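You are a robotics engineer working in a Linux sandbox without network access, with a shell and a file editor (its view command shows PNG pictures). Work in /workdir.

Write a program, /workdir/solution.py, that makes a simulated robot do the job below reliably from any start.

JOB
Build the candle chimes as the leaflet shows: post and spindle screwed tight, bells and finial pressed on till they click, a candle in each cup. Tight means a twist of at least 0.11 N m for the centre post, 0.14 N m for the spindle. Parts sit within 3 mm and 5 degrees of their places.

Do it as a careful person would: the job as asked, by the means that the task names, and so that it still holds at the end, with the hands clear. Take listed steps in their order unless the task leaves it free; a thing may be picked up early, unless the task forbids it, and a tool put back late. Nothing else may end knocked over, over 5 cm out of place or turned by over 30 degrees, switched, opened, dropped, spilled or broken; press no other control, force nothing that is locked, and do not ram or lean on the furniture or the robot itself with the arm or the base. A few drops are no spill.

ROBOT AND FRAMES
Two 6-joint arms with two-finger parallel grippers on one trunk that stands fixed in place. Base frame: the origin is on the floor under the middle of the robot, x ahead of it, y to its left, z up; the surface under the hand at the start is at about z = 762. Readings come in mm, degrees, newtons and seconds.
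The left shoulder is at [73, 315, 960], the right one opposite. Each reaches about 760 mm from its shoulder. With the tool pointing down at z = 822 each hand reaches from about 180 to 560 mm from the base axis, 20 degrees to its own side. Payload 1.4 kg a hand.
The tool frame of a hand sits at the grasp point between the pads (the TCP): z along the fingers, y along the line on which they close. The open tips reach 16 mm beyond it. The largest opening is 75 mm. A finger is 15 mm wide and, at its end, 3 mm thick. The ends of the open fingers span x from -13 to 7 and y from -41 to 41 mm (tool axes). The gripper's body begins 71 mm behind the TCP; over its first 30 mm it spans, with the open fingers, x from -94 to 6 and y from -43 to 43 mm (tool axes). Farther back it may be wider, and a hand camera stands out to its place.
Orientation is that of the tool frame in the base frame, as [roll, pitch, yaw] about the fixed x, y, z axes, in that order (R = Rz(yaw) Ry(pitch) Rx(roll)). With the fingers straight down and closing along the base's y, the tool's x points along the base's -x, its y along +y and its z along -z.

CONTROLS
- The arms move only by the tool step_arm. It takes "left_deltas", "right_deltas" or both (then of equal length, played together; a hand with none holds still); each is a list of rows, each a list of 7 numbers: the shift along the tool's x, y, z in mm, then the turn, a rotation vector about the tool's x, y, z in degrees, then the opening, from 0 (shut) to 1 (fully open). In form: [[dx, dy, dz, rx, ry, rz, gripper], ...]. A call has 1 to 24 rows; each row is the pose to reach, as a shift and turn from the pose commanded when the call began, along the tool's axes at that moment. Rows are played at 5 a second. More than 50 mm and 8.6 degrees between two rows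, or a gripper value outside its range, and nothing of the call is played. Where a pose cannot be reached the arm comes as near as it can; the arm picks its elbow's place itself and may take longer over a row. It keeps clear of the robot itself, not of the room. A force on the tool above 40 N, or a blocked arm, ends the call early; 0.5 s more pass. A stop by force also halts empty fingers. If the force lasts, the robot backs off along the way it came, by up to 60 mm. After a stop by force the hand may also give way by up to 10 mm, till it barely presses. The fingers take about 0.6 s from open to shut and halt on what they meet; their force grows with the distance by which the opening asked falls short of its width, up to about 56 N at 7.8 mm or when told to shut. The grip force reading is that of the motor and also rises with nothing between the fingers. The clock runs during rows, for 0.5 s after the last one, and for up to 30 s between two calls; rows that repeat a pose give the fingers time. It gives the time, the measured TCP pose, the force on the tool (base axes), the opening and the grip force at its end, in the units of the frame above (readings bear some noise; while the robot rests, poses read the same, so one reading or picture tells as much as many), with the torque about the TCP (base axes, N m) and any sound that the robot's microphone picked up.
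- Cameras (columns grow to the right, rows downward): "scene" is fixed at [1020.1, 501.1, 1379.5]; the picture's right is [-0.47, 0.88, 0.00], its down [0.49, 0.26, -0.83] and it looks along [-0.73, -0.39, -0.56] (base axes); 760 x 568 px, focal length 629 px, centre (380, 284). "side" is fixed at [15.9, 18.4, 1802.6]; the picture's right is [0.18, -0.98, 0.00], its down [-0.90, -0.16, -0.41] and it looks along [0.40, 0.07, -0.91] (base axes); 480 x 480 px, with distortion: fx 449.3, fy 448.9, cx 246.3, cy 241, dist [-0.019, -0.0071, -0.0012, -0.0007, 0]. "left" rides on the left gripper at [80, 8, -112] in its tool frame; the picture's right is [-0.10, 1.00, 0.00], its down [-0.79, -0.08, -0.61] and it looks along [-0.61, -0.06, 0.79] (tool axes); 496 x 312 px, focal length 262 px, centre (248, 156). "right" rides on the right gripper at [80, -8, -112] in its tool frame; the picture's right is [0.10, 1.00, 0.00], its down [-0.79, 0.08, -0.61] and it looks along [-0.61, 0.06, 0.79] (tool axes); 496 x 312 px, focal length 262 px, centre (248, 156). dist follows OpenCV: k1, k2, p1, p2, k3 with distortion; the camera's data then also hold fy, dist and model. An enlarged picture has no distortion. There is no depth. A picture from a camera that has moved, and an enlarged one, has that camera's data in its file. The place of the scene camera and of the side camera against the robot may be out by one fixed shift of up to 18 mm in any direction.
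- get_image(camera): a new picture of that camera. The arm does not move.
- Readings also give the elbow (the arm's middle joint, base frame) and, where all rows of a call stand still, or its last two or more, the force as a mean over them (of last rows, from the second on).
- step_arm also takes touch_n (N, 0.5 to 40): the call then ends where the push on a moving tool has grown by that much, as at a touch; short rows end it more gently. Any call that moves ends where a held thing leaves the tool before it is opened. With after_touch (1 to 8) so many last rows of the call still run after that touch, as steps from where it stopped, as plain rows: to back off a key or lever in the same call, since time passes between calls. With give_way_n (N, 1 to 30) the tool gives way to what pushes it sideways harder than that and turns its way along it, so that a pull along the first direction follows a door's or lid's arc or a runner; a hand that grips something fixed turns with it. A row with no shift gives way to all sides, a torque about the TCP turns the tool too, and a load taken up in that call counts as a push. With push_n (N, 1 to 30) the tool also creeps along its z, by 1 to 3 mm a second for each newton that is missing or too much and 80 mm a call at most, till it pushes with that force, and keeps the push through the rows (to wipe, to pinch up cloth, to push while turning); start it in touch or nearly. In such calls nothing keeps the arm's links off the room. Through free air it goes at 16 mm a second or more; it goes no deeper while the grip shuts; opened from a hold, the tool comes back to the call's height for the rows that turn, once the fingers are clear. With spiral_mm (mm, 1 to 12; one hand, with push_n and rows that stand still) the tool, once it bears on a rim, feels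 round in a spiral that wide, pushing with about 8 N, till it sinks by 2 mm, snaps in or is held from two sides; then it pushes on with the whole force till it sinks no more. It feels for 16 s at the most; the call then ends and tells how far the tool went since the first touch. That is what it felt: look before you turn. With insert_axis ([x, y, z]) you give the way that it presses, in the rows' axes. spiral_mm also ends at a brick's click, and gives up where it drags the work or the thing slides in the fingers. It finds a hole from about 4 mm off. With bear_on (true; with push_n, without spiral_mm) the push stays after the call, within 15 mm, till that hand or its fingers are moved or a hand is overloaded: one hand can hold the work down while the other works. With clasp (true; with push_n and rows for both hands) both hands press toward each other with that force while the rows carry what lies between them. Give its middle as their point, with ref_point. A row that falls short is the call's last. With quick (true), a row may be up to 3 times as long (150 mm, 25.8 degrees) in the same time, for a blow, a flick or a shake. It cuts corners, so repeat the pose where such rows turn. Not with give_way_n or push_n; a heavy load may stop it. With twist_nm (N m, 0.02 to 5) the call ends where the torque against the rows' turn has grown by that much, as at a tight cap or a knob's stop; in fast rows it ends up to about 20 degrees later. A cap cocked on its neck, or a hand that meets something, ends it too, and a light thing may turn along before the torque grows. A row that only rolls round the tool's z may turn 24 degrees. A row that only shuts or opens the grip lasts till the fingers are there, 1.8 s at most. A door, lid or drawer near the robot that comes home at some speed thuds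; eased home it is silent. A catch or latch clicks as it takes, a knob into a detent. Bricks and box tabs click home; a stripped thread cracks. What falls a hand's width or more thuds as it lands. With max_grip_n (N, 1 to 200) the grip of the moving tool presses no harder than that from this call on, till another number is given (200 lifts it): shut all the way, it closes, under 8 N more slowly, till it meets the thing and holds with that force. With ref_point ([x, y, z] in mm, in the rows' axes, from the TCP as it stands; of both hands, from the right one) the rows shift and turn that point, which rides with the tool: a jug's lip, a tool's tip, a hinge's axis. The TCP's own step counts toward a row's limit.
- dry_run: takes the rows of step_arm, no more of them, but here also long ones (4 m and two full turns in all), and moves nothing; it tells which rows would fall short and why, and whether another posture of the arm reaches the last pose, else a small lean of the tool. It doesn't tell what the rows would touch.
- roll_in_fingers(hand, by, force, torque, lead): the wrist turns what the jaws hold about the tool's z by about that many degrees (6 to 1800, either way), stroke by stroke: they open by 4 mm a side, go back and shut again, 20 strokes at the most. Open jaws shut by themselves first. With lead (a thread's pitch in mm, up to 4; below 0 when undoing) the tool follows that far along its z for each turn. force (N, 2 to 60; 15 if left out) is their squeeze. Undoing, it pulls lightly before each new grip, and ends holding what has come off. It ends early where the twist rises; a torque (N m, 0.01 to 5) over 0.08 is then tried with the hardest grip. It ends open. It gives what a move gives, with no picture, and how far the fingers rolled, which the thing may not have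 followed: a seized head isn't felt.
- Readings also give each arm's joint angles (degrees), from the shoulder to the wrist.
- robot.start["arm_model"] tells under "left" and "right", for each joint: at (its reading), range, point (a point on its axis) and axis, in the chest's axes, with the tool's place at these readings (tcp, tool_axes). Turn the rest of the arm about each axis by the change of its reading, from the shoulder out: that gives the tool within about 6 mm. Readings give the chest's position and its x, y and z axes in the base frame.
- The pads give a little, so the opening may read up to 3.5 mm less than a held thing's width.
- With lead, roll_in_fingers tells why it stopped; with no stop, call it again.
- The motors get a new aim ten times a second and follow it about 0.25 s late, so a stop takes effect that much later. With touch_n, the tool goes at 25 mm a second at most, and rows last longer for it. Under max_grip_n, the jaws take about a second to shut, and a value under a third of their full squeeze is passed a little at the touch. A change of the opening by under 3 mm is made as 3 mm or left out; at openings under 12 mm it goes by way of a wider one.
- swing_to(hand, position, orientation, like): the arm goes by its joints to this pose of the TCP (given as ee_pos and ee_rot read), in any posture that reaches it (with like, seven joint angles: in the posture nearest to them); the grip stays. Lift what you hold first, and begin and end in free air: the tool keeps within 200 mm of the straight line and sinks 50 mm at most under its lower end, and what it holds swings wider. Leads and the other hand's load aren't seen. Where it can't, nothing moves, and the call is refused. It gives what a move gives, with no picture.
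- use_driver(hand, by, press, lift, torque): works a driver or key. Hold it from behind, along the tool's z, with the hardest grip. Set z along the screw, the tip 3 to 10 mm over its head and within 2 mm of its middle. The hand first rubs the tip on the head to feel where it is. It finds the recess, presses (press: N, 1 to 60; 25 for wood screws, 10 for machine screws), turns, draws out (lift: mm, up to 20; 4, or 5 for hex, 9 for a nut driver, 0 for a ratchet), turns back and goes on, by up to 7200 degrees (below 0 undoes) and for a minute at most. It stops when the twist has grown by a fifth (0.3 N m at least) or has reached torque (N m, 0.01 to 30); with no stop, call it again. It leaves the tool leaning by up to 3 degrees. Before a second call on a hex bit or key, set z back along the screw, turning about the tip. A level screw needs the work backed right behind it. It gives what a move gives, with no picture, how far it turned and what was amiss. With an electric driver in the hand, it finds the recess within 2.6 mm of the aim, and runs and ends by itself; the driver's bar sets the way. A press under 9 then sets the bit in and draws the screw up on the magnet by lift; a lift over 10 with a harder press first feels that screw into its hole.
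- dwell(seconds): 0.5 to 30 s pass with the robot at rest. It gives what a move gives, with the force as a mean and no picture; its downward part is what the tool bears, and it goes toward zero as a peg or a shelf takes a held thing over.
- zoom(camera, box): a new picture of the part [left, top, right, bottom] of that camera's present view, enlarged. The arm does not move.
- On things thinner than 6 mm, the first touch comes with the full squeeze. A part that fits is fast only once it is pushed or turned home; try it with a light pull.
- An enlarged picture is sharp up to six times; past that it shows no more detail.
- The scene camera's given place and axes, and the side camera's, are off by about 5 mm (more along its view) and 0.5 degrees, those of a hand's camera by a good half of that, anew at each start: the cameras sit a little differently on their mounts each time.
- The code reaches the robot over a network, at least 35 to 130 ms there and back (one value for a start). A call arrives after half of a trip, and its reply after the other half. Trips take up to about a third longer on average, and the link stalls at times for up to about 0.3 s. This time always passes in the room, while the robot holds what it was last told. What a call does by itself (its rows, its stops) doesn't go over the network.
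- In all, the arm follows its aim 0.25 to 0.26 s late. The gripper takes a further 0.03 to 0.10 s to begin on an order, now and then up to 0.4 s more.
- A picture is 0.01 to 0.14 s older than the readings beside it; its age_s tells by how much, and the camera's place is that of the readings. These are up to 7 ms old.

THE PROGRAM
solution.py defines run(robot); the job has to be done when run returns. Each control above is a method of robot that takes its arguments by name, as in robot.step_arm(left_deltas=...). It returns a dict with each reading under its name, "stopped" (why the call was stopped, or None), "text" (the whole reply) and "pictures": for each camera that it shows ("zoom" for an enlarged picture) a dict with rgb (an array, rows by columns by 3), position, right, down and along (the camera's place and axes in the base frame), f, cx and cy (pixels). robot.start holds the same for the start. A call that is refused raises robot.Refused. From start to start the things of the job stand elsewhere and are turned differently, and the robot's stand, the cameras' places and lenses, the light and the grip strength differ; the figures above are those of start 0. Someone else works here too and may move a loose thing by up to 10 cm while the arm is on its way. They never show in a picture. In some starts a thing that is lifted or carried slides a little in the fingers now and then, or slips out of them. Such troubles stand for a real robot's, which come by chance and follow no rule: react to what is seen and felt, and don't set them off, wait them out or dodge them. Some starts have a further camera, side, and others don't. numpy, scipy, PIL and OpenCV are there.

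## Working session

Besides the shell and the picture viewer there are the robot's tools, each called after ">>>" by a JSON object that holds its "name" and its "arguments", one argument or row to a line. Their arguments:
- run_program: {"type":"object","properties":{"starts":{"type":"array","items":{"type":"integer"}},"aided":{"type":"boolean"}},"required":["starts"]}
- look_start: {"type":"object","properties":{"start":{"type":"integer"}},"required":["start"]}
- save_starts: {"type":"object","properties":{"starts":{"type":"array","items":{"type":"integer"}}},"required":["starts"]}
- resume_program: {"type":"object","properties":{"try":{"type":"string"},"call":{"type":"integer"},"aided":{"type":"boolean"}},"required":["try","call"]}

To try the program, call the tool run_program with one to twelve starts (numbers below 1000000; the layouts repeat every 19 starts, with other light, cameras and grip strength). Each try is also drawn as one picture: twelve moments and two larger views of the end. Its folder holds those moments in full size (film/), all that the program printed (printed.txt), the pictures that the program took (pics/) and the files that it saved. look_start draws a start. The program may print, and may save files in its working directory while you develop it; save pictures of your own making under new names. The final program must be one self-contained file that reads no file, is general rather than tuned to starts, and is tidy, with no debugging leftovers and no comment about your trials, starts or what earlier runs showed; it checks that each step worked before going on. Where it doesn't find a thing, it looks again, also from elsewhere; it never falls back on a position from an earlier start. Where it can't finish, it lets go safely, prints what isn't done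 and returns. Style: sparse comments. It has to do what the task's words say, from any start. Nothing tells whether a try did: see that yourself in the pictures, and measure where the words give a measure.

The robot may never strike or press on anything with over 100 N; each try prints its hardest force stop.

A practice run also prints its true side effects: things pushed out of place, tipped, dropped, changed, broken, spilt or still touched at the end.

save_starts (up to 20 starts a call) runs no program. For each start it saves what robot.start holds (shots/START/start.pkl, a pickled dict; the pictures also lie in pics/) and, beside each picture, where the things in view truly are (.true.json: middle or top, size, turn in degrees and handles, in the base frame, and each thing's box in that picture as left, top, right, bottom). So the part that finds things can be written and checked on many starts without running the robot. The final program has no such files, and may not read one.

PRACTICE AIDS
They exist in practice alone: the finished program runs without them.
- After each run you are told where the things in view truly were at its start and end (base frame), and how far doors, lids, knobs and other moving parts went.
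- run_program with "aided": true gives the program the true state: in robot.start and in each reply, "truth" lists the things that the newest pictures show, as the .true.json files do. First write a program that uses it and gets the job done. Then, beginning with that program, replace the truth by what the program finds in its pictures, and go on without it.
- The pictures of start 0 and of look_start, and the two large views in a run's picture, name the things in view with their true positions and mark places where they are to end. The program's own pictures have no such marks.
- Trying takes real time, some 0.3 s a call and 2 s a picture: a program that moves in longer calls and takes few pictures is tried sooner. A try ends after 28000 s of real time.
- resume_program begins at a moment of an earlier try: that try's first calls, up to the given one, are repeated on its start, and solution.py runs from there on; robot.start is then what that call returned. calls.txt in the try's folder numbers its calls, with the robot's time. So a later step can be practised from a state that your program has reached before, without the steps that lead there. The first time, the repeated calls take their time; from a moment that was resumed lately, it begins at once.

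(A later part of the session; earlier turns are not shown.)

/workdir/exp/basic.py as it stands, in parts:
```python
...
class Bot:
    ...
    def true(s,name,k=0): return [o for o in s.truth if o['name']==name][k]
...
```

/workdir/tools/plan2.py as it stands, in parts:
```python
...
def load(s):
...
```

```bash
cd /workdir; for s in 2 17; do echo "=== $s"; grep -nE "^(STEP|TROUBLE|STOPPED|END|DONE)|VERIFIED" runs/023_start$s/log.txt | cut -c1-200; done; awk '/-- inspect/{f=1} f' runs/023_start2/log.txt | cut -c1-330 | head -50
```

```text
=== 2
92:STEP 0 post screwed tight 
142: VERIFIED post -0.0,-0.1,-0.3 tilt 0.0 yaw -55 
265: VERIFIED post -0.0,-0.0,-0.2 tilt 0.0 yaw 2 
269:STEP 1 candle 1 in its cup 
325: VERIFIED candle -0.1,-0.2,-0.1 tilt 0.3 yaw 80 
329:STEP 2 candle 2 in its cup 
393: VERIFIED candle 0.2,0.6,-0.1 tilt 2.0 yaw -1 
397:STEP 3 candle 3 in its cup 
447: VERIFIED candle -0.7,-0.2,-0.3 tilt 0.1 yaw 100 
451:STEP 4 candle 4 in its cup 
508: VERIFIED candle 0.2,0.6,-0.1 tilt 0.2 yaw -79 
512:STEP 5 bell arm on the post 
527:TROUBLE Lost("the wheel isn't where it was") t527 #407 review:1626 <check:1615 <approach:1633 <grasp:1654 <lift:1671 <take:1711 <bring:1828 <place:1854 <place_arm:1875 <perform:2078 <build:2107 
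542:STEP 5 bell arm on the post 
591: VERIFIED arm -0.7,0.1,0.2 tilt 0.0 yaw -4 
595:STEP 6 spindle screwed tight 
655: VERIFIED spindle 0.1,-0.0,0.3 tilt 0.3 yaw 99 
847: VERIFIED spindle 0.1,-0.1,0.4 tilt 0.2 yaw 107 
851:STEP 7 bell 1 pressed on 
906: VERIFIED bell 0.3,-0.1,0.2 tilt 0.3 yaw -60 
910:STEP 8 bell 2 pressed on 
967: VERIFIED bell 0.1,-0.1,0.3 tilt 0.3 yaw -79 
971:STEP 9 vane wheel on the spindle 
1030: VERIFIED wheel -0.2,-0.3,0.0 tilt 0.2 yaw -82 
1034:STEP 10 finial pressed on 
1086: VERIFIED finial -0.2,-1.2,-0.5 tilt 2.7 yaw -80 
1117: VERIFIED finial -0.4,-1.0,-0.5 tilt 2.7 yaw -77 
1127:TROUBLE Trouble('a candle leans') t1180 #888 inspect:2094 <build:2106 
1134:STEP 2 candle 2 in its cup 
1137:TROUBLE Trouble('no way to take the candle') t1185 #892 take:1710 <bring:1828 <place:1854 <place_candle:1868 <perform:2078 <build:2107 
1142:STEP 2 candle 2 in its cup 
1145:TROUBLE Trouble('no way to take the candle') t1189 #894 take:1710 <bring:1828 <place:1854 <place_candle:1868 <perform:2078 <build:2107 
1150:STEP 2 candle 2 in its cup 
1153:TROUBLE Trouble('no way to take the candle') t1192 #896 take:1710 <bring:1828 <place:1854 <place_candle:1868 <perform:2078 <build:2107 
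1158:STEP 2 candle 2 in its cup 
1161:TROUBLE Trouble('no way to take the candle') t1195 #898 take:1710 <bring:1828 <place:1854 <place_candle:1868 <perform:2078 <build:2107 
1166:STEP 2 candle 2 in its cup 
1169:TROUBLE Trouble('no way to take the candle') t1198 #900 take:1710 <bring:1828 <place:1854 <place_candle:1868 <perform:2078 <build:2107 
1174:STEP 2 candle 2 in its cup 
1177:TROUBLE Trouble('no way to take the candle') t1202 #902 take:1710 <bring:1828 <place:1854 <place_candle:1868 <perform:2078 <build:2107 
1182:STEP 2 candle 2 in its cup 
1185:TROUBLE Trouble('no way to take the candle') t1205 #904 take:1710 <bring:1828 <place:1854 <place_candle:1868 <perform:2078 <build:2107 
1190:STEP 2 candle 2 in its cup 
1193:STOPPED Trouble('no way to take the candle') Traceback (most recent call last):
1223:END t1211 cpu123 
=== 17
77:STEP 0 post screwed tight 
128: VERIFIED post -0.1,-0.0,-0.2 tilt 0.3 yaw -58 
254: VERIFIED post -0.0,-0.0,0.0 tilt 0.1 yaw -100 
258:STEP 1 candle 1 in its cup 
308: VERIFIED candle 0.3,-0.3,-0.1 tilt 0.4 yaw 20 
312:STEP 2 candle 2 in its cup 
361: VERIFIED candle 0.4,-0.1,-0.1 tilt 0.2 yaw -40 
365:STEP 3 candle 3 in its cup 
421: VERIFIED candle 0.1,-0.5,0.0 tilt 3.1 yaw 21 
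473: VERIFIED candle 2.4,0.9,0.4 tilt 3.8 yaw 21 
526: VERIFIED candle -0.1,-0.7,0.0 tilt 3.2 yaw 22 
530:STEP 4 candle 4 in its cup 
606: VERIFIED candle 0.2,0.4,-0.1 tilt 0.1 yaw 0 
610:STEP 5 bell arm on the post 
663: VERIFIED arm 0.1,0.2,0.1 tilt 0.3 yaw -166 
667:STEP 6 spindle screwed tight 
724: VERIFIED spindle -0.0,0.2,-0.6 tilt 0.2 yaw 146 
946: VERIFIED spindle -0.1,0.1,0.2 tilt 0.3 yaw -61 
950:STEP 7 bell 1 pressed on 
1007: VERIFIED bell -0.1,-0.4,0.2 tilt 0.5 yaw -99 
1011:STEP 8 bell 2 pressed on 
1076: VERIFIED bell -0.2,-0.0,0.6 tilt 0.8 yaw -119 
1080:STEP 9 vane wheel on the spindle 
1137: VERIFIED wheel 0.4,0.3,0.1 tilt 0.3 yaw -79 
1141:STEP 10 finial pressed on 
1249: VERIFIED finial -0.9,0.3,0.1 tilt 1.7 yaw -163 
1282: VERIFIED finial -0.0,0.4,-0.4 tilt 1.6 yaw -159 
1291:TROUBLE Trouble('a candle leans') t1356 #1036 inspect:2094 <build:2106 
1298:STEP 3 candle 3 in its cup 
1301:TROUBLE Trouble('no way to take the candle') t1361 #1040 take:1710 <bring:1828 <place:1854 <place_candle:1868 <perform:2078 <build:2107 
1307:STEP 3 candle 3 in its cup 
1310:TROUBLE Trouble('no way to take the candle') t1365 #1043 take:1710 <bring:1828 <place:1854 <place_candle:1868 <perform:2078 <build:2107 
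1316:STEP 3 candle 3 in its cup 
1319:TROUBLE Trouble('no way to take the candle') t1369 #1046 take:1710 <bring:1828 <place:1854 <place_candle:1868 <perform:2078 <build:2107 
1325:STEP 3 candle 3 in its cup 
1328:TROUBLE Trouble('no way to take the candle') t1374 #1049 take:1710 <bring:1828 <place:1854 <place_candle:1868 <perform:2078 <build:2107 
1334:STEP 3 candle 3 in its cup 
1337:TROUBLE Trouble('no way to take the candle') t1378 #1052 take:1710 <bring:1828 <place:1854 <place_candle:1868 <perform:2078 <build:2107 
1343:STEP 3 candle 3 in its cup 
1346:TROUBLE Trouble('no way to take the candle') t1382 #1055 take:1710 <bring:1828 <place:1854 <place_candle:1868 <perform:2078 <build:2107 
1352:STEP 3 candle 3 in its cup 
1355:TROUBLE Trouble('no way to take the candle') t1386 #1058 take:1710 <bring:1828 <place:1854 <place_candle:1868 <perform:2078 <build:2107 
1361:STEP 3 candle 3 in its cup 
1364:STOPPED Trouble('no way to take the candle') Traceback (most recent call last):
1394:END t1393 cpu122 
-- inspect 
 route left 3 cpu0.2 
  #883 t1180 L17 461.0mm 82.4d g34 > 250.2 470.0 985.0 F-0,-2,-0 M0.02 op33.9 sq0   
   @884 scene: rack 96/0.0 
   @885 scene: cand 75/1.3 
   @886 side: cand 93/0.2 
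   @887 scene: cand 87/0.2 
   @888 side: cand 86/0.2 
TROUBLE Trouble('a candle leans') t1180 #888 inspect:2094 <build:2106 
  #889 t1182 L3 2.8mm 0.5d g34 > 250.8 469.0 985.2 F0,1,-0 M-0.03 op33.9 sq0   
  #890 t1183 L2 0.0mm 0.0d g36 > 250.8 468.9 985.2 F0,1,0 M0.01 op36.7 sq0   
  #891 t1184 R3 2.7mm 0.5d g32 > 247.1 -466.4 981.9 F-0,0,1 M-0.01 op32.2 sq0   
  #892 t1185 R2 0.0mm 0.0d g36 > 246.9 -466.5 981.9 F0,0,0 M0.04 op36.1 sq0   
    TRUE base 311,27,779 y-86 t0 f762; candle 269,63,822 y104 t0 f772; candle 347,68,822 y-75 t0 f772; candle 273,-17,822 y-173 t5 f771; candle 353,-10,822 y-96 t0 f772; arm 311,26,912 y-175 t0 f899; wheel 311,27,963 y156 t4 f913; post 311,27,853 y-109 t0 f784; spindle 311,27,951 y-87 t0 f911; bell 254,21,921 y-96 t0 f906; bell 
BELIEF base 313,24,778 y5 t0; leaflet 620,12,894 y-85 t0; rack 294,249,774 y92 t0; candle 356,-11,821 y83 t0; candle 275,-19,821 y6 t4; candle 348,67,821 y105 t0; candle 271,60,821 y-74 t0; post 313,24,852 y9 t0; arm 313,24,912 y6 t0; bell 371,30,921 y-54 t0; bell 255,18,921 y-73 t0; wheel 314,24,963 y36 t0; spindle 313,24,951 y
STEP 2 candle 2 in its cup 
-- take candle 
 OPTION of 0: None 
TROUBLE Trouble('no way to take the candle') t1185 #892 take:1710 <bring:1828 <place:1854 <place_candle:1868 <perform:2078 <build:2107 
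  #893 t1187 L3 1.3mm 0.1d g36 > 251.3 468.5 984.9 F-0,1,0 M-0.03 op36.7 sq0   
  #894 t1189 R3 1.0mm 0.2d g36 > 247.2 -465.9 981.8 F-1,0,0 M0.02 op36.1 sq0   
    TRUE base 311,27,779 y-86 t0 f762; candle 269,63,822 y104 t0 f772; candle 347,68,822 y-75 t0 f772; candle 273,-17,822 y-173 t5 f771; candle 353,-10,822 y-96 t0 f772; arm 311,26,912 y-175 t0 f899; wheel 311,27,963 y156 t4 f913; post 311,27,853 y-109 t0 f784; spindle 311,27,951 y-87 t0 f911; bell 254,21,921 y-96 t0 f906; bell 
BELIEF base 313,24,778 y5 t0; leaflet 620,12,894 y-85 t0; rack 294,249,774 y92 t0; candle 356,-11,821 y83 t0; candle 275,-19,821 y6 t4; candle 348,67,821 y105 t0; candle 271,60,821 y-74 t0; post 313,24,852 y9 t0; arm 313,24,912 y6 t0; bell 371,30,921 y-54 t0; bell 255,18,921 y-73 t0; wheel 314,24,963 y36 t0; spindle 313,24,951 y
STEP 2 candle 2 in its cup 
-- take candle 
 OPTION of 0: None 
TROUBLE Trouble('no way to take the candle') t1189 #894 take:1710 <bring:1828 <place:1854 <place_candle:1868 <perform:2078 <build:2107 
  #895 t1191 L3 0.7mm 0.0d g36 > 252.0 467.9 985.0 F-0,1,1 M0.00 op36.7 sq0   
  #896 t1192 R3 0.7mm 0.1d g36 > 247.2 -465.0 981.1 F0,0,0 M0.02 op36.1 sq0   
    TRUE base 311,27,779 y-86 t0 f762; candle 269,63,822 y104 t0 f772; candle 347,68,822 y-75 t0 f772; candle 273,-17,822 y-173 t5 f771; candle 353,-10,822 y-96 t0 f772; arm 311,26,912 y-175 t0 f899; wheel 311,27,963 y156 t4 f913; post 311,27,853 y-109 t0 f784; spindle 311,27,951 y-87 t0 f911; bell 254,21,921 y-96 t0 f906; bell 
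BELIEF base 313,24,778 y5 t0; leaflet 620,12,894 y-85 t0; rack 294,249,774 y92 t0; candle 356,-11,821 y83 t0; candle 275,-19,821 y6 t4; candle 348,67,821 y105 t0; candle 271,60,821 y-74 t0; post 313,24,852 y9 t0; arm 313,24,912 y6 t0; bell 371,30,921 y-54 t0; bell 255,18,921 y-73 t0; wheel 314,24,963 y36 t0; spindle 313,24,951 y
STEP 2 candle 2 in its cup 
-- take candle 
 OPTION of 0: None 
TROUBLE Trouble('no way to take the candle') t1192 #896 take:1710 <bring:1828 <place:1854 <place_candle:1868 <perform:2078 <build:2107 
  #897 t1194 L3 0.9mm 0.0d g36 > 252.7 467.0 985.0 F0,0,1 M-0.02 op36.7 sq0   
  #898 t1195 R3 1.3mm 0.1d g36 > 247.8 -464.2 980.8 F0,-1,-0 M0.02 op36.1 sq0   
    TRUE base 311,27,779 y-86 t0 f762; candle 269,63,822 y104 t0 f772; candle 347,68,822 y-75 t0 f772; candle 273,-17,822 y-173 t5 f771; candle 353,-10,822 y-96 t0 f772; arm 311,26,912 y-175 t0 f899; wheel 311,27,963 y156 t4 f913; post 311,27,853 y-109 t0 f784; spindle 311,27,951 y-87 t0 f911; bell 254,21,921 y-96 t0 f906; bell 
BELIEF base 313,24,778 y5 t0; leaflet 620,12,894 y-85 t0; rack 294,249,774 y92 t0; candle 356,-11,821 y83 t0; candle 275,-19,821 y6 t4; candle 348,67,821 y105 t0; candle 271,60,821 y-74 t0; post 313,24,852 y9 t0; arm 313,24,912 y6 t0; bell 371,30,921 y-54 t0; bell 255,18,921 y-73 t0; wheel 314,24,963 y36 t0; spindle 313,24,951 y
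STEP 2 candle 2 in its cup 
-- take candle 
 OPTION of 0: None 
TROUBLE Trouble('no way to take the candle') t1195 #898 take:1710 <bring:1828 <place:1854 <place_candle:1868 <perform:2078 <build:2107 
  #899 t1197 L3 1.1mm 0.1d g36 > 253.3 466.1 985.1 F-0,0,-0 M-0.01 op36.7 sq0   
  #900 t1198 R3 0.9mm 0.1d g36 > 247.7 -463.1 980.3 F-2,-0,-1 M-0.01 op36.1 sq0   
    TRUE base 311,27,779 y-86 t0 f762; candle 269,63,822 y104 t0 f772; candle 347,68,822 y-75 t0 f772; candle 273,-17,822 y-173 t5 f771; candle 353,-10,822 y-96 t0 f772; arm 311,26,912 y-175 t0 f899; wheel 311,27,963 y156 t4 f913; post 311,27,853 y-109 t0 f784; spindle 311,27,951 y-87 t0 f911; bell 254,21,921 y-96 t0 f906; bell 
BELIEF base 313,24,778 y5 t0; leaflet 620,12,894 y-85 t0; rack 294,249,774 y92 t0; candle 356,-11,821 y83 t0; candle 275,-19,821 y6 t4; candle 348,67,821 y105 t0; candle 271,60,821 y-74 t0; post 313,24,852 y9 t0; arm 313,24,912 y6 t0; bell 371,30,921 y-54 t0; bell 255,18,921 y-73 t0; wheel 314,24,963 y36 t0; spindle 313,24,951 y
STEP 2 candle 2 in its cup 
-- take candle 
 OPTION of 0: None 
```

```bash
cd /workdir; awk '/-- inspect/{f=1} f' runs/023_start17/log.txt | cut -c1-330 | head -40; ls runs/023_start17 | grep -v '^v\|^c0\|^c1'
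```

```text
-- inspect 
  #1031 t1356 L15 476.9mm 74.4d g34 > 250.5 467.3 984.0 F0,1,0 M0.00 op34.1 sq0   
   @1032 scene: rack 92/0.1 
   @1033 scene: cand 89/0.4 
   @1034 side: cand 75/0.1 
   @1035 scene: cand 87/0.5 
   @1036 side: cand 66/0.5 cand 70/0.7 
TROUBLE Trouble('a candle leans') t1356 #1036 inspect:2094 <build:2106 
  #1037 t1358 L3 3.3mm 0.7d g34 > 250.5 466.1 983.7 F1,0,-0 M-0.03 op34.1 sq0   
  #1038 t1359 L2 0.0mm 0.0d g36 > 250.1 466.3 983.4 F-3,-1,-2 M-0.04 op37.0 sq0   
  #1039 t1360 R3 1.3mm 0.1d g28 > 247.4 -466.9 986.3 F-0,-0,-0 M-0.01 op28.8 sq0   
  #1040 t1361 R2 0.0mm 0.0d g36 > 247.5 -466.9 986.3 F-1,0,0 M-0.04 op35.8 sq0   
    TRUE base 500,73,779 y-166 t0 f762; candle 528,121,822 y-175 t0 f772; candle 450,103,822 y-148 t4 f771; candle 548,44,822 y155 t0 f772; candle 471,25,822 y-154 t0 f772; arm 500,72,912 y-75 t0 f899; wheel 500,73,963 y9 t2 f916; post 500,73,853 y-117 t0 f784; spindle 500,73,951 y-175 t0 f911; bell 514,16,921 y-32 t0 f906; bell
BELIEF base 497,74,778 y14 t0; leaflet 772,4,894 y-105 t0; rack 596,343,774 y67 t0; candle 469,26,822 y34 t0; candle 545,45,822 y-24 t0; candle 447,104,821 y33 t4; candle 526,122,821 y15 t0; post 497,74,852 y-90 t0; arm 498,74,912 y104 t0; bell 483,130,921 y5 t0; bell 512,18,921 y-14 t0; wheel 498,74,963 y129 t0; spindle 498,74,
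STEP 3 candle 3 in its cup 
-- take candle 
 OPTION of 0: None 
TROUBLE Trouble('no way to take the candle') t1361 #1040 take:1710 <bring:1828 <place:1854 <place_candle:1868 <perform:2078 <build:2107 
  #1041 t1363 L3 1.4mm 0.3d g36 > 249.5 465.4 983.0 F-0,1,0 M-0.02 op37.0 sq0   
  #1042 t1364 R3 0.1mm 0.0d g36 > 247.6 -466.5 986.6 F-0,-0,-1 M0.00 op35.8 sq0   
  #1043 t1365 R2 0.0mm 0.0d g36 > 247.6 -466.5 986.6 F0,-0,-0 M0.02 op35.8 sq0   
    TRUE base 500,73,779 y-166 t0 f762; candle 528,121,822 y-175 t0 f772; candle 450,103,822 y-148 t4 f771; candle 548,44,822 y155 t0 f772; candle 471,25,822 y-154 t0 f772; arm 500,72,912 y-75 t0 f899; wheel 500,73,963 y9 t2 f916; post 500,73,853 y-117 t0 f784; spindle 500,73,951 y-175 t0 f911; bell 514,16,921 y-32 t0 f906; bell
BELIEF base 497,74,778 y14 t0; leaflet 772,4,894 y-105 t0; rack 596,343,774 y67 t0; candle 469,26,822 y34 t0; candle 545,45,822 y-24 t0; candle 447,104,821 y33 t4; candle 526,122,821 y15 t0; post 497,74,852 y-90 t0; arm 498,74,912 y104 t0; bell 483,130,921 y5 t0; bell 512,18,921 y-14 t0; wheel 498,74,963 y129 t0; spindle 498,74,
STEP 3 candle 3 in its cup 
-- take candle 
 OPTION of 0: None 
TROUBLE Trouble('no way to take the candle') t1365 #1043 take:1710 <bring:1828 <place:1854 <place_candle:1868 <perform:2078 <build:2107 
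  #1044 t1367 L3 1.1mm 0.1d g36 > 249.5 465.3 983.0 F0,0,1 M0.00 op37.0 sq0   
  #1045 t1368 R3 0.6mm 0.0d g36 > 247.6 -466.5 986.6 F0,-0,0 M0.00 op35.8 sq0   
  #1046 t1369 R2 0.0mm 0.0d g36 > 247.6 -466.5 986.6 F0,-1,-1 M0.02 op35.8 sq0   
    TRUE base 500,73,779 y-166 t0 f762; candle 528,121,822 y-175 t0 f772; candle 450,103,822 y-148 t4 f771; candle 548,44,822 y155 t0 f772; candle 471,25,822 y-154 t0 f772; arm 500,72,912 y-75 t0 f899; wheel 500,73,963 y9 t2 f916; post 500,73,853 y-117 t0 f784; spindle 500,73,951 y-175 t0 f911; bell 514,16,921 y-32 t0 f906; bell
BELIEF base 497,74,778 y14 t0; leaflet 772,4,894 y-105 t0; rack 596,343,774 y67 t0; candle 469,26,822 y34 t0; candle 545,45,822 y-24 t0; candle 447,104,821 y33 t4; candle 526,122,821 y15 t0; post 497,74,852 y-90 t0; arm 498,74,912 y104 t0; bell 483,130,921 y5 t0; bell 512,18,921 y-14 t0; wheel 498,74,963 y129 t0; spindle 498,74,
STEP 3 candle 3 in its cup 
-- take candle 
 OPTION of 0: None 
TROUBLE Trouble('no way to take the candle') t1369 #1046 take:1710 <bring:1828 <place:1854 <place_candle:1868 <perform:2078 <build:2107 
  #1047 t1371 L3 0.0mm 0.0d g36 > 249.5 465.2 982.9 F1,1,0 M-0.01 op37.0 sq0   
  #1048 t1373 R3 0.0mm 0.0d g36 > 247.6 -466.5 986.7 F0,-1,-0 M-0.03 op35.8 sq0   
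  #1049 t1374 R2 0.0mm 0.0d g36 > 247.6 -466.5 986.7 F0,-1,-1 M0.01 op35.8 sq0   
    TRUE base 500,73,779 y-166 t0 f762; candle 528,121,822 y-175 t0 f772; candle 450,103,822 y-148 t4 f771; candle 548,44,822 y155 t0 f772; candle 471,25,822 y-154 t0 f772; arm 500,72,912 y-75 t0 f899; wheel 500,73,963 y9 t2 f916; post 500,73,853 y-117 t0 f784; spindle 500,73,951 y-175 t0 f911; bell 514,16,921 y-32 t0 f906; bell
calls.pkl
calls.txt
ck_0.pkl
ck_1.pkl
ck_10.pkl
ck_2.pkl
ck_3.pkl
ck_4.pkl
ck_5.pkl
ck_6.pkl
ck_7.pkl
ck_8.pkl
ck_9.pkl
film
film.png
log.txt
pics
printed.txt
solution.py
```

```bash
cd /workdir; for s in 2 17 3 5 9 13 18; do echo "=== $s"; grep -E "VERIFIED (candle|wheel|finial)|^    TRUE" runs/023_start$s/log.txt | grep -A1 -E "VERIFIED" | grep -v '^--' | cut -c1-220; done; grep "TRUE base" runs/023_start2/log.txt | sed -n '1p;$p'; grep "TRUE base" runs/023_start17/log.txt | sed -n '$p'
```

```text
=== 2
 VERIFIED candle -0.1,-0.2,-0.1 tilt 0.3 yaw 80 
    TRUE candle 291,319,818 y-88 t0 f768; candle 292,274,818 y-88 t0 f768; candle 294,229,818 y-88 t0 f768; candle 353,-10,822 y-95 t0 f772; 
 VERIFIED candle 0.2,0.6,-0.1 tilt 2.0 yaw -1 
    TRUE candle 291,319,818 y-88 t0 f768; candle 292,274,818 y-88 t0 f768; candle 274,-17,822 y-174 t2 f772; candle 353,-10,822 y-95 t0 f772; 
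 VERIFIED candle -0.7,-0.2,-0.3 tilt 0.1 yaw 100 
    TRUE candle 291,319,818 y-88 t0 f768; candle 346,68,822 y-75 t0 f772; candle 274,-17,822 y-174 t2 f772; candle 353,-10,822 y-95 t0 f772; 
 VERIFIED candle 0.2,0.6,-0.1 tilt 0.2 yaw -79 
    TRUE candle 269,62,822 y104 t0 f772; candle 346,68,822 y-75 t0 f772; candle 274,-17,822 y-174 t2 f772; candle 353,-10,822 y-95 t0 f772; 
 VERIFIED wheel -0.2,-0.3,0.0 tilt 0.2 yaw -82 
    TRUE wheel 312,27,963 y156 t0 f919; 
 VERIFIED finial -0.2,-1.2,-0.5 tilt 2.7 yaw -80 
    TRUE finial 313,24,1019 y134 t4 f998; 
 VERIFIED finial -0.4,-1.0,-0.5 tilt 2.7 yaw -77 
    TRUE finial 313,24,1017 y132 t4 f996; 
=== 17
 VERIFIED candle 0.3,-0.3,-0.1 tilt 0.4 yaw 20 
    TRUE candle 633,403,818 y-114 t0 f768; candle 615,362,818 y-114 t0 f768; candle 597,321,818 y-114 t0 f768; candle 469,25,822 y-156 t0 f772; 
 VERIFIED candle 0.4,-0.1,-0.1 tilt 0.2 yaw -40 
    TRUE candle 632,403,818 y-115 t0 f768; candle 613,362,818 y-115 t0 f768; candle 546,42,822 y153 t0 f772; candle 469,25,822 y-156 t0 f772; 
 VERIFIED candle 0.1,-0.5,0.0 tilt 3.1 yaw 21 
    TRUE candle 629,404,818 y-114 t0 f768; candle 450,103,822 y-149 t3 f772; candle 546,42,822 y153 t0 f772; candle 469,25,822 y-156 t0 f772; 
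 VERIFIED candle 2.4,0.9,0.4 tilt 3.8 yaw 21 
    TRUE candle 629,404,818 y-114 t0 f768; candle 450,103,822 y-149 t3 f772; candle 546,42,822 y153 t0 f772; candle 469,25,822 y-156 t0 f772; 
 VERIFIED candle -0.1,-0.7,0.0 tilt 3.2 yaw 22 
    TRUE candle 629,404,818 y-114 t0 f768; candle 450,103,822 y-150 t3 f772; candle 546,42,822 y153 t0 f772; candle 469,25,822 y-156 t0 f772; 
 VERIFIED candle 0.2,0.4,-0.1 tilt 0.1 yaw 0 
    TRUE candle 528,119,822 y-176 t0 f772; candle 450,103,822 y-150 t3 f772; candle 546,42,822 y153 t0 f772; candle 469,25,822 y-156 t0 f772; 
 VERIFIED wheel 0.4,0.3,0.1 tilt 0.3 yaw -79 
    TRUE wheel 500,72,963 y10 t0 f919; 
 VERIFIED finial -0.9,0.3,0.1 tilt 1.7 yaw -163 
    TRUE finial 501,71,1019 y167 t2 f998; 
 VERIFIED finial -0.0,0.4,-0.4 tilt 1.6 yaw -159 
    TRUE finial 499,71,1018 y166 t2 f997; 
=== 3
 VERIFIED candle -0.6,-0.1,-0.0 tilt 0.1 yaw 39 
    TRUE candle 375,436,818 y-87 t0 f768; candle 378,391,818 y-87 t0 f768; candle 380,346,818 y-87 t0 f768; candle 394,-1,822 y-129 t0 f772; 
 VERIFIED candle 0.4,0.1,0.0 tilt 0.4 yaw 20 
    TRUE candle 375,436,818 y-87 t0 f768; candle 377,391,818 y-87 t0 f768; candle 317,-15,822 y-149 t0 f772; candle 394,-1,822 y-129 t0 f772; 
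 VERIFIED candle 0.2,-0.6,-0.1 tilt 0.3 yaw 99 
    TRUE candle 375,436,818 y-87 t0 f768; candle 380,76,822 y-69 t0 f772; candle 317,-15,822 y-149 t0 f772; candle 394,-1,822 y-129 t0 f772; 
 VERIFIED candle 1.0,0.0,-0.1 tilt 0.4 yaw 16 
    TRUE candle 303,62,822 y-151 t0 f772; candle 380,76,822 y-69 t0 f772; candle 317,-15,822 y-149 t0 f772; candle 394,-1,822 y-129 t0 f772; 
 VERIFIED wheel 0.1,0.4,0.1 tilt 0.2 yaw -139 
    TRUE wheel 349,30,963 y-56 t0 f919; 
 VERIFIED finial -0.5,-0.6,-0.7 tilt 0.9 yaw -140 
    TRUE finial 350,30,1019 y129 t2 f998; 
 VERIFIED finial -0.1,-0.1,-0.3 tilt 0.5 yaw -139 
    TRUE finial 350,30,1018 y130 t1 f997; 
=== 5
 VERIFIED candle 0.5,-0.0,-0.1 tilt 0.3 yaw -21 
    TRUE candle 479,356,818 y-89 t0 f768; candle 479,311,818 y-89 t0 f768; candle 480,266,818 y-89 t0 f768; candle 384,-1,822 y-173 t0 f772; 
 VERIFIED candle -0.0,0.2,-0.0 tilt 0.6 yaw 40 
    TRUE candle 479,356,818 y-90 t0 f768; candle 479,311,818 y-90 t0 f768; candle 455,31,822 y-115 t0 f772; candle 384,-1,822 y-173 t0 f772; 
 VERIFIED candle 0.5,0.4,-0.3 tilt 0.5 yaw 40 
    TRUE candle 477,355,818 y-89 t0 f768; candle 351,70,822 y-114 t0 f772; candle 455,31,822 y-115 t0 f772; candle 384,-1,822 y-173 t0 f772; 
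 VERIFIED candle -0.2,-0.0,-0.1 tilt 0.4 yaw 100 
    TRUE candle 422,102,822 y-57 t0 f772; candle 351,70,822 y-114 t0 f772; candle 455,31,822 y-115 t0 f772; candle 384,-1,822 y-173 t0 f772; 
 VERIFIED wheel -0.7,0.6,0.3 tilt 1.0 yaw 21 
    TRUE wheel 403,50,963 y-43 t1 f917; 
 VERIFIED finial -0.0,-1.0,-0.7 tilt 0.3 yaw -118 
    TRUE finial 405,50,1019 y153 t3 f997; 
 VERIFIED finial 0.0,0.2,-0.3 tilt 0.6 yaw -116 
    TRUE finial 403,51,1018 y154 t1 f997; 
=== 9
 VERIFIED candle 0.2,-0.6,-0.0 tilt 0.2 yaw 60 
    TRUE candle 509,389,818 y-66 t0 f768; candle 527,347,818 y-66 t0 f768; candle 546,306,818 y-66 t0 f768; candle 425,-76,822 y-129 t0 f772; 
 VERIFIED candle 0.3,0.1,-0.1 tilt 0.9 yaw -19 
    TRUE candle 509,389,818 y-66 t0 f768; candle 527,347,818 y-66 t0 f768; candle 347,-63,822 y151 t0 f772; candle 425,-76,822 y-129 t0 f772; 
 VERIFIED candle -0.1,-0.9,-0.0 tilt 0.2 yaw 121 
    TRUE candle 508,389,818 y-66 t0 f768; candle 437,1,822 y-67 t0 f772; candle 347,-63,822 y151 t0 f772; candle 425,-76,822 y-129 t0 f772; 
 VERIFIED candle 0.1,0.6,-0.1 tilt 0.6 yaw 61 
    TRUE candle 359,14,822 y-128 t0 f772; candle 437,1,822 y-67 t0 f772; candle 347,-63,822 y151 t0 f772; candle 425,-76,822 y-129 t0 f772; 
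 VERIFIED wheel -0.3,0.1,-0.2 tilt 0.3 yaw 179 
    TRUE wheel 393,-30,963 y-142 t0 f919; 
 VERIFIED finial -0.0,-0.4,-0.1 tilt 0.8 yaw -138 
    TRUE finial 393,-30,1019 y154 t0 f998; 
 VERIFIED finial -0.7,-0.0,0.2 tilt 1.7 yaw -136 
    TRUE finial 394,-31,1017 y152 t3 f996; 
=== 13
 VERIFIED candle -0.0,0.1,-0.0 tilt 0.4 yaw 59 
    TRUE candle 438,326,818 y-92 t0 f768; candle 436,281,818 y-92 t0 f768; candle 435,236,818 y-92 t0 f768; candle 445,-40,822 y-132 t0 f772; 
 VERIFIED candle 0.5,0.2,-0.2 tilt 0.5 yaw -0 
    TRUE candle 438,327,818 y-92 t0 f768; candle 436,282,818 y-92 t0 f768; candle 369,-19,822 y168 t0 f772; candle 445,-40,822 y-132 t0 f772; 
 VERIFIED candle 0.8,-0.4,-0.0 tilt 0.4 yaw 118 
    TRUE candle 437,327,818 y-92 t0 f768; candle 466,35,822 y-76 t0 f772; candle 369,-19,822 y168 t0 f772; candle 445,-40,822 y-132 t0 f772; 
 VERIFIED candle 0.2,-0.2,0.0 tilt 0.6 yaw 179 
    TRUE candle 391,57,822 y-16 t0 f772; candle 466,35,822 y-76 t0 f772; candle 369,-19,822 y168 t0 f772; candle 445,-40,822 y-132 t0 f772; 
 VERIFIED wheel 0.2,0.3,0.0 tilt 0.3 yaw 40 
    TRUE wheel 418,8,963 y96 t0 f919; 
 VERIFIED finial -0.2,0.0,0.1 tilt 0.8 yaw 159 
    TRUE finial 418,8,1019 y61 t0 f998; 
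 VERIFIED finial 0.3,0.1,-0.0 tilt 0.1 yaw 165 
    TRUE finial 418,8,1018 y61 t0 f997; 
=== 18
 VERIFIED candle 0.3,0.0,-0.2 tilt 0.5 yaw -22 
    TRUE candle 381,377,818 y-80 t0 f768; candle 389,333,818 y-80 t0 f768; candle 397,289,818 y-80 t0 f768; candle 440,16,822 y-122 t0 f772; 
 VERIFIED candle -0.2,-0.6,-0.1 tilt 0.5 yaw -83 
    TRUE candle 381,377,818 y-80 t0 f768; candle 389,333,818 y-80 t0 f768; candle 362,30,822 y-179 t0 f772; candle 440,16,822 y-122 t0 f772; 
 VERIFIED candle 0.0,0.7,-0.6 tilt 0.7 yaw 60 
    TRUE candle 381,377,818 y-80 t0 f768; candle 454,93,822 y-41 t0 f772; candle 362,30,822 y-179 t0 f772; candle 440,16,822 y-122 t0 f772; 
 VERIFIED candle -0.2,0.7,-0.1 tilt 0.6 yaw 76 
    TRUE candle 377,107,822 y-22 t0 f772; candle 454,93,822 y-41 t0 f772; candle 362,30,822 y-179 t0 f772; candle 440,16,822 y-122 t0 f772; 
 VERIFIED wheel -0.2,-0.2,-0.1 tilt 0.1 yaw 102 
    TRUE wheel 408,61,963 y-170 t0 f919; 
 VERIFIED finial 0.2,-0.5,-0.6 tilt 1.0 yaw -60 
    TRUE finial 409,62,1019 y-127 t0 f998; 
 VERIFIED finial 0.0,0.0,-0.3 tilt 0.1 yaw -59 
    TRUE finial 408,61,1018 y-128 t0 f997; 
    TRUE base 311,26,779 y-85 t0 f762; candle 269,62,822 y104 t0 f772; candle 346,68,822 y-75 t0 f772; candle 274,-17,822 y-174 t2 f772; candle 353,-10,822 y-95 t0 f772; arm 202,-203,775 y-83 t0 f762; wheel 463,-230,806 y116 t0 f762; post 311,26,853 y-108 t0 f784; spindle 463,-3,773 y-142 t90 f762; bell 361,393,777 y-21 t0 f762; bell 486,495,777 y-176 t0 f762; finial 272,396,771 y22 t95 f760; rack 292,251,775 y-88 t0 f762; 
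    TRUE base 311,27,779 y-86 t0 f762; candle 269,63,822 y104 t0 f772; candle 347,68,822 y-75 t0 f772; candle 273,-17,822 y-173 t5 f771; candle 353,-10,822 y-96 t0 f772; arm 311,26,912 y-175 t0 f899; wheel 311,27,963 y156 t4 f913; post 311,27,853 y-109 t0 f784; spindle 311,27,951 y-87 t0 f911; bell 254,21,921 y-96 t0 f906; bell 369,31,921 y129 t0 f906; finial 313,24,1017 y132 t4 f996; rack 292,251,775 y-88 t0 f762; 
    TRUE base 500,73,779 y-166 t0 f762; candle 528,121,822 y-175 t0 f772; candle 450,103,822 y-148 t4 f771; candle 548,44,822 y155 t0 f772; candle 471,25,822 y-154 t0 f772; arm 500,72,912 y-75 t0 f899; wheel 500,73,963 y9 t2 f916; post 500,73,853 y-117 t0 f784; spindle 500,73,951 y-175 t0 f911; bell 514,16,921 y-32 t0 f906; bell 485,129,921 y-86 t0 f906; finial 499,71,1018 y166 t2 f997; rack 600,341,775 y-113 t0 f762; 
```

```bash
cd /workdir; python3 -c "
import json,glob
f=sorted(glob.glob('shots/0/**/*.true.json',recursive=True))[0]; d=json.load(open(f)); print(f); print(json.dumps(d)[:1500])"; sed -n 365,530p runs/023_start17/log.txt | grep -v '^   @' | cut -c1-170
```

```text
shots/0/pics/000_left.true.json
{"time_s": 0.0, "things": [{"name": "chime base", "centre": [395.0, 82.0, 779.0], "size": [156.0, 156.0, 34.0], "yaw": 172.0, "tilt": 0, "foot_top_z": [762.0, 796.0], "box": [0, 164, 49, 227]}, {"name": "chime candle", "centre": [421.0, 399.0, 818.0], "size": [13.0, 13.0, 100.0], "yaw": -74.0, "tilt": 0, "foot_top_z": [768.0, 868.0], "box": [181, 197, 188, 231]}, {"name": "chime candle", "centre": [433.0, 356.0, 818.0], "size": [13.0, 13.0, 100.0], "yaw": -74.0, "tilt": 0, "foot_top_z": [768.0, 868.0]}, {"name": "chime candle", "centre": [446.0, 312.0, 818.0], "size": [13.0, 13.0, 100.0], "yaw": -74.0, "tilt": 0, "foot_top_z": [768.0, 868.0]}, {"name":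 "chime candle", "centre": [459.0, 269.0, 818.0], "size": [13.0, 13.0, 100.0], "yaw": -74.0, "tilt": 0, "foot_top_z": [768.0, 868.0]}, {"name": "bell arm", "centre": [316.0, -45.0, 775.0], "size": [132.0, 18.0, 26.0], "yaw": 3.0, "tilt": 0, "foot_top_z": [762.0, 788.0]}, {"name": "vane wheel", "centre": [454.0, -249.0, 806.0], "size": [128.0, 130.0, 88.0], "yaw": 93.0, "tilt": 0, "foot_top_z": [762.0, 850.0]}, {"name": "centre post", "centre": [447.0, -90.0, 830.0], "size": [24.0, 24.0, 137.0], "yaw": -113.0, "tilt": 0, "foot_top_z": [762.0, 899.0]}, {"name": "spindle", "centre": [296.0, -197.0, 773.0], "size": [22.0, 22.0, 80.0], "yaw": -92.0, "tilt": 90, "foot_top_z": [762.0, 784.0]}, {"name": "bell", "centre": [277.0, 417.0, 777.0], "size": [34.0, 34.0, 30.0], "yaw": 88.0, "tilt": 0, "foot_top_z": [762.0, 792.0], "box": [163,
STEP 3 candle 3 in its cup 
-- take candle 
 OPTION of 3: 93 left [('lean 45 toward 7', array([603.8, 364.5, 841.6])), ('lean 45 toward -27', array([443.7, 105.5, 845.6]))] 
-- grasp left candle 
-- approach left candle 
  #287 t412 L1 0.0mm 0.0d g36 > 542.3 54.5 902.7 F-2,1,0 M-0.01 op36.0 sq0   
 route left 3 cpu0.3 
  #288 t417 L18 320.0mm 94.1d g36 > 603.9 365.0 906.5 F-2,-0,1 M-0.04 op36.0 sq0   
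-- check left candle 
  #292 t420 L8 52.9mm 1.6d g36 touch_=18 > 600.2 364.2 856.1 F0,-1,0 M0.02 op36.0 sq0   
  #294 t422 L3 13.3mm 0.2d g36 touch_=18 > 601.3 364.4 843.4 F-0,-0,0 M0.02 op36.0 sq0   
  #296 t423 L2 2.3mm 0.2d g36 > 601.8 364.1 841.2 F-1,-1,1 M0.04 op36.0 sq0   
  #297 t426 L3 0.0mm 0.0d g0 max_gr=12 > 601.3 365.7 839.6 F0,-0,0 M0.03 op11.8 sq15   
  #298 t428 L6 49.7mm 0.3d g0 > 598.0 365.4 878.3 F0,0,-1 M0.01 op12.0 sq10   
 in hand 2.0,-3.0,2.2 tilt 1.1 yaw 1 
 route left 3 cpu0.1 
  #300 t431 L11 310.8mm 33.0d g0 > 441.5 106.5 881.8 F-0,0,1 M-0.02 op12.0 sq10   
-- enter left base 
  #303 t433 L3 13.1mm 0.8d g0 > 441.2 106.0 868.3 F-0,0,1 M-0.01 op12.0 sq10   
  #304 t434 L1 3.7mm 0.1d g0 > 441.2 105.9 864.5 F-0,-0,-0 M-0.02 op12.0 sq11   
  #305 t435 L1 0.5mm 0.1d g0 > 440.5 106.8 863.7 F0,0,1 M-0.05 op12.0 sq10   
  #306 t436 L1 1.0mm 0.1d g0 > 440.6 107.2 863.4 F0,-0,0 M-0.01 op12.0 sq10   
  #307 t436 L1 1.1mm 0.1d g0 > 441.2 107.2 863.5 F-2,1,-1 M0.01 op12.0 sq10   
  #310 t438 L1 1.8mm 0.3d g0 > 442.3 105.6 864.4 F0,-1,-0 M0.02 op12.0 sq10   
  #311 t439 L1 0.9mm 0.1d g0 > 442.0 107.3 863.7 F3,-3,-1 M0.02 op12.0 sq10   
  #312 t440 L1 0.8mm 0.0d g0 > 441.6 106.8 863.5 F1,-1,-0 M0.00 op12.0 sq10   
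  #313 t440 L1 0.8mm 0.0d g0 > 441.5 106.3 864.7 F1,-1,-1 M0.00 op12.0 sq10   
 hover -0.3,-0.4,20.7 tilt 0.1 yaw 0 
  #314 t442 L2 3.6mm 0.1d g0 > 441.1 107.1 863.5 F-0,-0,1 M0.01 op12.0 sq10   
  #315 t443 L4 4.5mm 0.0d g0 > 441.8 107.1 861.6 F-1,0,0 M-0.01 op12.0 sq10   
  #316 t444 L4 4.9mm 0.1d g0 > 442.2 106.6 856.4 F-1,-0,0 M0.02 op12.0 sq10   
  #317 t446 L3 3.6mm 0.1d g0 > 442.2 107.0 853.7 F-1,0,1 M0.02 op12.0 sq10   
  #318 t447 L3 3.6mm 0.1d g0 > 441.4 107.3 849.5 F0,0,2 M0.01 op12.0 sq10   
  #319 t448 L2 2.7mm 0.1d g0 > 441.5 106.9 846.3 F1,0,0 M0.02 op12.0 sq10   
  #320 t449 L2 2.7mm 0.1d g0 > 442.0 106.4 843.6 F-0,0,2 M0.01 op12.0 sq10   
  #321 t450 L2 3.0mm 0.0d g0 > 442.5 106.7 843.3 F-5,2,2 M0.01 op12.0 sq10   
  #322 t451 L2 1.5mm 0.1d g0 > 442.4 106.3 843.5 F-1,0,2 M-0.02 op12.0 sq10   
 sunk 0.6,-1.2,-0.4 tilt 0.3 yaw 0 
-- release left base 
  #325 t452 L1 4.0mm 0.4d g0 > 442.3 106.3 844.0 F-0,1,0 M0.02 op12.0 sq10   
  #326 t454 L3 0.0mm 0.0d g28 > 442.0 106.3 843.3 F-0,0,1 M0.00 op28.8 sq0   
  #327 t456 L8 71.6mm 0.6d g28 > 441.8 106.3 908.1 F0,0,-1 M-0.02 op28.8 sq0   
 VERIFIED candle 0.1,-0.5,0.0 tilt 3.1 yaw 21 
    TRUE candle 629,404,818 y-114 t0 f768; candle 450,103,822 y-149 t3 f772; candle 546,42,822 y153 t0 f772; candle 469,25,822 y-156 t0 f772; 
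-- take candle 
  #330 t461 L14 426.1mm 75.1d g28 > 247.8 468.7 984.3 F-0,-0,-2 M-0.01 op28.8 sq0   
 OPTION of 8: 93 right [('lean 31 toward 34', array([442.7, 102.3, 846.8])), ('lean 30 toward 33', array([445.1, 100. , 847. ]))] 
-- grasp right candle 
-- approach right candle 
  #333 t462 R1 0.0mm 0.0d g36 > 246.1 -466.6 984.4 F1,0,-0 M-0.02 op37.0 sq0   
 route right 3 cpu0.6 
  #334 t468 R22 604.9mm 77.3d g36 > 441.0 104.7 910.3 F0,0,0 M-0.02 op37.0 sq0   
-- check right candle 
  #337 t472 R8 48.8mm 0.4d g36 touch_=18 > 441.4 103.8 862.6 F0,0,1 M-0.01 op37.0 sq0   
  #339 t473 R3 14.0mm 0.3d g36 touch_=18 > 442.1 103.4 849.2 F0,1,0 M0.02 op37.0 sq0   
  #341 t475 R2 1.8mm 0.2d g36 > 442.6 102.9 845.8 F0,0,0 M-0.01 op37.0 sq0   
  #342 t476 R2 0.7mm 0.1d g36 > 441.4 101.1 841.1 F-5,-5,-2 M0.02 op37.0 sq0   
  #343 t477 R2 3.8mm 0.2d g36 touch_=18 > 443.1 103.1 847.1 F-3,-4,-0 M0.00 op37.0 sq0   
  #344 t479 R3 0.0mm 0.0d g0 max_gr=12 > 442.7 102.5 846.2 F-1,-0,-1 M-0.04 op11.8 sq10   
  #345 t481 R6 46.4mm 0.1d g0 > 442.7 102.0 886.0 F-0,0,-1 M-0.06 op11.8 sq10   
 in hand 1.3,-0.0,0.8 tilt 0.8 yaw -0 
  #347 t482 R2 9.3mm 3.6d g0 > 445.0 101.2 882.0 F2,1,0 M0.01 op11.8 sq10   
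-- enter right base 
  #349 t484 R3 10.5mm 0.3d g0 > 445.9 100.2 871.7 F-0,0,1 M-0.05 op11.8 sq10   
  #350 t485 R1 4.0mm 0.2d g0 > 445.6 100.6 871.0 F2,1,-0 M0.03 op11.8 sq10   
  #351 t486 R1 2.5mm 0.3d g0 > 444.6 98.9 865.1 F-8,-7,-2 M-0.02 op11.8 sq10   
  #352 t487 R1 1.5mm 0.1d g0 > 445.7 100.9 868.3 F-1,-2,-0 M-0.02 op11.8 sq10   
  #353 t488 R1 1.0mm 0.2d g0 > 445.7 100.9 868.3 F-1,-1,1 M0.01 op11.8 sq10   
  #355 t489 R1 1.1mm 0.1d g0 > 445.3 100.0 868.2 F-0,0,-1 M-0.02 op11.8 sq9   
 hover 0.2,0.2,21.9 tilt 0.2 yaw -0 
  #356 t490 R2 2.2mm 0.2d g0 > 443.5 99.8 863.3 F5,5,1 M0.03 op11.8 sq10   
  #357 t491 R2 2.4mm 0.2d g0 > 444.8 99.1 861.5 F-2,-2,-1 M-0.03 op11.8 sq10   
  #358 t492 R2 2.7mm 0.2d g0 > 444.7 100.5 859.4 F2,2,1 M0.01 op11.8 sq10   
  #359 t493 R3 3.4mm 0.1d g0 > 444.9 99.8 856.6 F0,1,0 M0.00 op11.8 sq10   
  #360 t494 R3 3.7mm 0.1d g0 > 444.8 99.5 854.1 F-0,-1,1 M0.00 op11.8 sq10   
  #361 t496 R3 3.7mm 0.1d g0 > 445.3 99.6 852.4 F0,-1,-1 M0.03 op11.8 sq10   
  #362 t497 R4 4.2mm 0.1d g0 > 445.0 99.6 846.2 F-2,-2,0 M-0.04 op11.8 sq10   
  #363 t498 R2 2.8mm 0.0d g0 > 445.0 100.1 846.0 F-0,-0,1 M-0.02 op11.8 sq10   
  #364 t499 R2 2.6mm 0.0d g0 > 445.5 99.8 846.1 F1,1,3 M-0.01 op11.8 sq10   
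 sunk 0.7,-0.3,-0.2 tilt 0.2 yaw -0 
-- release right base 
  #366 t500 R1 3.8mm 0.2d g0 > 445.5 99.7 846.1 F-0,-0,-0 M-0.01 op11.8 sq10   
  #367 t502 R3 0.0mm 0.0d g28 > 445.5 100.1 845.3 F1,-0,1 M0.00 op28.8 sq0   
  #368 t504 R8 66.1mm 0.2d g28 > 445.2 99.8 905.6 F-0,-1,-1 M0.02 op28.8 sq0   
 VERIFIED candle 2.4,0.9,0.4 tilt 3.8 yaw 21 
    TRUE candle 629,404,818 y-114 t0 f768; candle 450,103,822 y-149 t3 f772; candle 546,42,822 y153 t0 f772; candle 469,25,822 y-156 t0 f772; 
-- take candle 
 route right 3 cpu0.4 
  #371 t511 R22 601.2mm 75.6d g28 > 248.2 -467.5 985.3 F1,-1,0 M-0.04 op28.8 sq0   
 OPTION of 8: 93 left [('lean 49 toward -26', array([441.2, 107.9, 845.4])), ('lean 45 toward -27', array([443.8, 105.6, 845.6]))] 
-- grasp left candle 
-- approach left candle 
  #374 t512 L1 0.0mm 0.0d g36 > 248.3 469.3 985.4 F0,1,0 M-0.02 op36.0 sq0   
 route left 3 cpu0.3 
  #375 t517 L16 425.1mm 75.4d g36 > 439.8 108.0 908.0 F0,1,0 M0.02 op36.0 sq0   
-- check left candle 
  #379 t520 L7 48.8mm 0.9d g36 touch_=18 > 440.5 107.8 860.7 F-1,0,1 M0.04 op36.0 sq0   
  #381 t522 L3 14.0mm 0.6d g36 touch_=18 > 440.0 108.4 846.6 F-0,-0,0 M0.02 op36.0 sq0   
  #383 t524 L2 1.7mm 0.4d g36 > 439.6 108.2 844.1 F-1,1,-0 M-0.01 op36.0 sq0   
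  #384 t524 L2 1.3mm 0.2d g36 > 440.5 107.8 844.7 F-1,0,-0 M0.02 op36.0 sq0   
  #385 t526 L2 0.6mm 0.1d g36 > 440.7 108.4 844.6 F0,-1,0 M0.01 op36.0 sq0   
  #386 t528 L3 0.0mm 0.0d g0 max_gr=12 > 442.0 107.6 845.5 F-0,-0,1 M0.02 op11.8 sq15   
  #387 t530 L6 49.6mm 0.4d g0 > 441.6 108.5 887.8 F0,-0,-1 M0.01 op11.8 sq15   
 in hand -0.8,0.6,-0.3 tilt 0.3 yaw 0 
  #389 t532 L2 14.9mm 4.0d g0 > 443.8 107.0 879.4 F-1,1,0 M0.00 op11.8 sq14   
-- enter left base 
  #392 t534 L3 10.2mm 0.4d g0 > 446.3 105.5 871.2 F-3,1,2 M0.02 op11.8 sq15   
  #393 t534 L1 3.8mm 0.2d g0 > 444.3 104.7 867.3 F-1,0,1 M-0.02 op11.8 sq15   
 hover 0.1,0.2,21.6 tilt 0.2 yaw 1 
  #396 t536 L2 3.1mm 0.2d g0 > 445.0 105.5 864.6 F-2,1,1 M-0.01 op11.8 sq14   
  #397 t538 L2 3.3mm 0.0d g0 > 444.0 105.0 861.4 F1,-1,1 M-0.01 op11.8 sq15   
  #398 t538 L2 3.2mm 0.0d g0 > 444.9 105.8 859.5 F2,-1,2 M0.06 op11.8 sq15   
  #399 t540 L3 3.7mm 0.1d g0 > 444.6 104.8 855.7 F0,-0,1 M-0.02 op11.8 sq14   
  #400 t541 L2 3.2mm 0.1d g0 > 443.9 104.8 853.0 F-1,2,1 M-0.02 op11.8 sq15   
  #401 t542 L3 3.0mm 0.1d g0 > 444.6 105.1 849.6 F0,0,0 M-0.02 op11.8 sq15   
  #402 t543 L2 2.9mm 0.0d g0 > 445.0 105.8 846.7 F0,-1,1 M0.02 op11.8 sq15   
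  #403 t544 L3 3.1mm 0.1d g0 > 444.0 104.2 845.4 F-2,-0,2 M-0.02 op11.8 sq15   
  #404 t545 L2 1.8mm 0.1d g0 > 445.0 105.2 845.3 F-2,1,4 M0.01 op11.8 sq15   
 sunk 0.7,-0.5,-0.5 tilt 0.4 yaw 1 
-- release left base 
  #407 t547 L1 4.2mm 0.4d g0 > 445.2 104.6 846.4 F3,-2,-0 M-0.01 op11.8 sq15   
  #408 t548 L3 0.0mm 0.0d g28 > 444.8 104.7 845.6 F-0,-1,-0 M0.01 op28.8 sq0   
  #409 t550 L8 70.2mm 0.3d g28 > 444.2 105.2 908.4 F1,-1,0 M0.02 op28.8 sq0   
 VERIFIED candle -0.1,-0.7,0.0 tilt 3.2 yaw 22 
    TRUE candle 629,404,818 y-114 t0 f768; candle 450,103,822 y-150 t3 f772; candle 546,42,822 y153 t0 f772; candle 469,25,822 y-156 t0 f772; 
BELIEF base 496,73,778 y13 t0; leaflet 772,4,894 y-105 t0; rack 599,344,774 y65 t0; candle 467,25,822 y33 t0; candle 543,43,822 y-26 t0; candle 447,103,822 y35 t3; candle
CHECKPOINT 4 call 411 t550 cpu57 
STEP 4 candle 4 in its cup 
```

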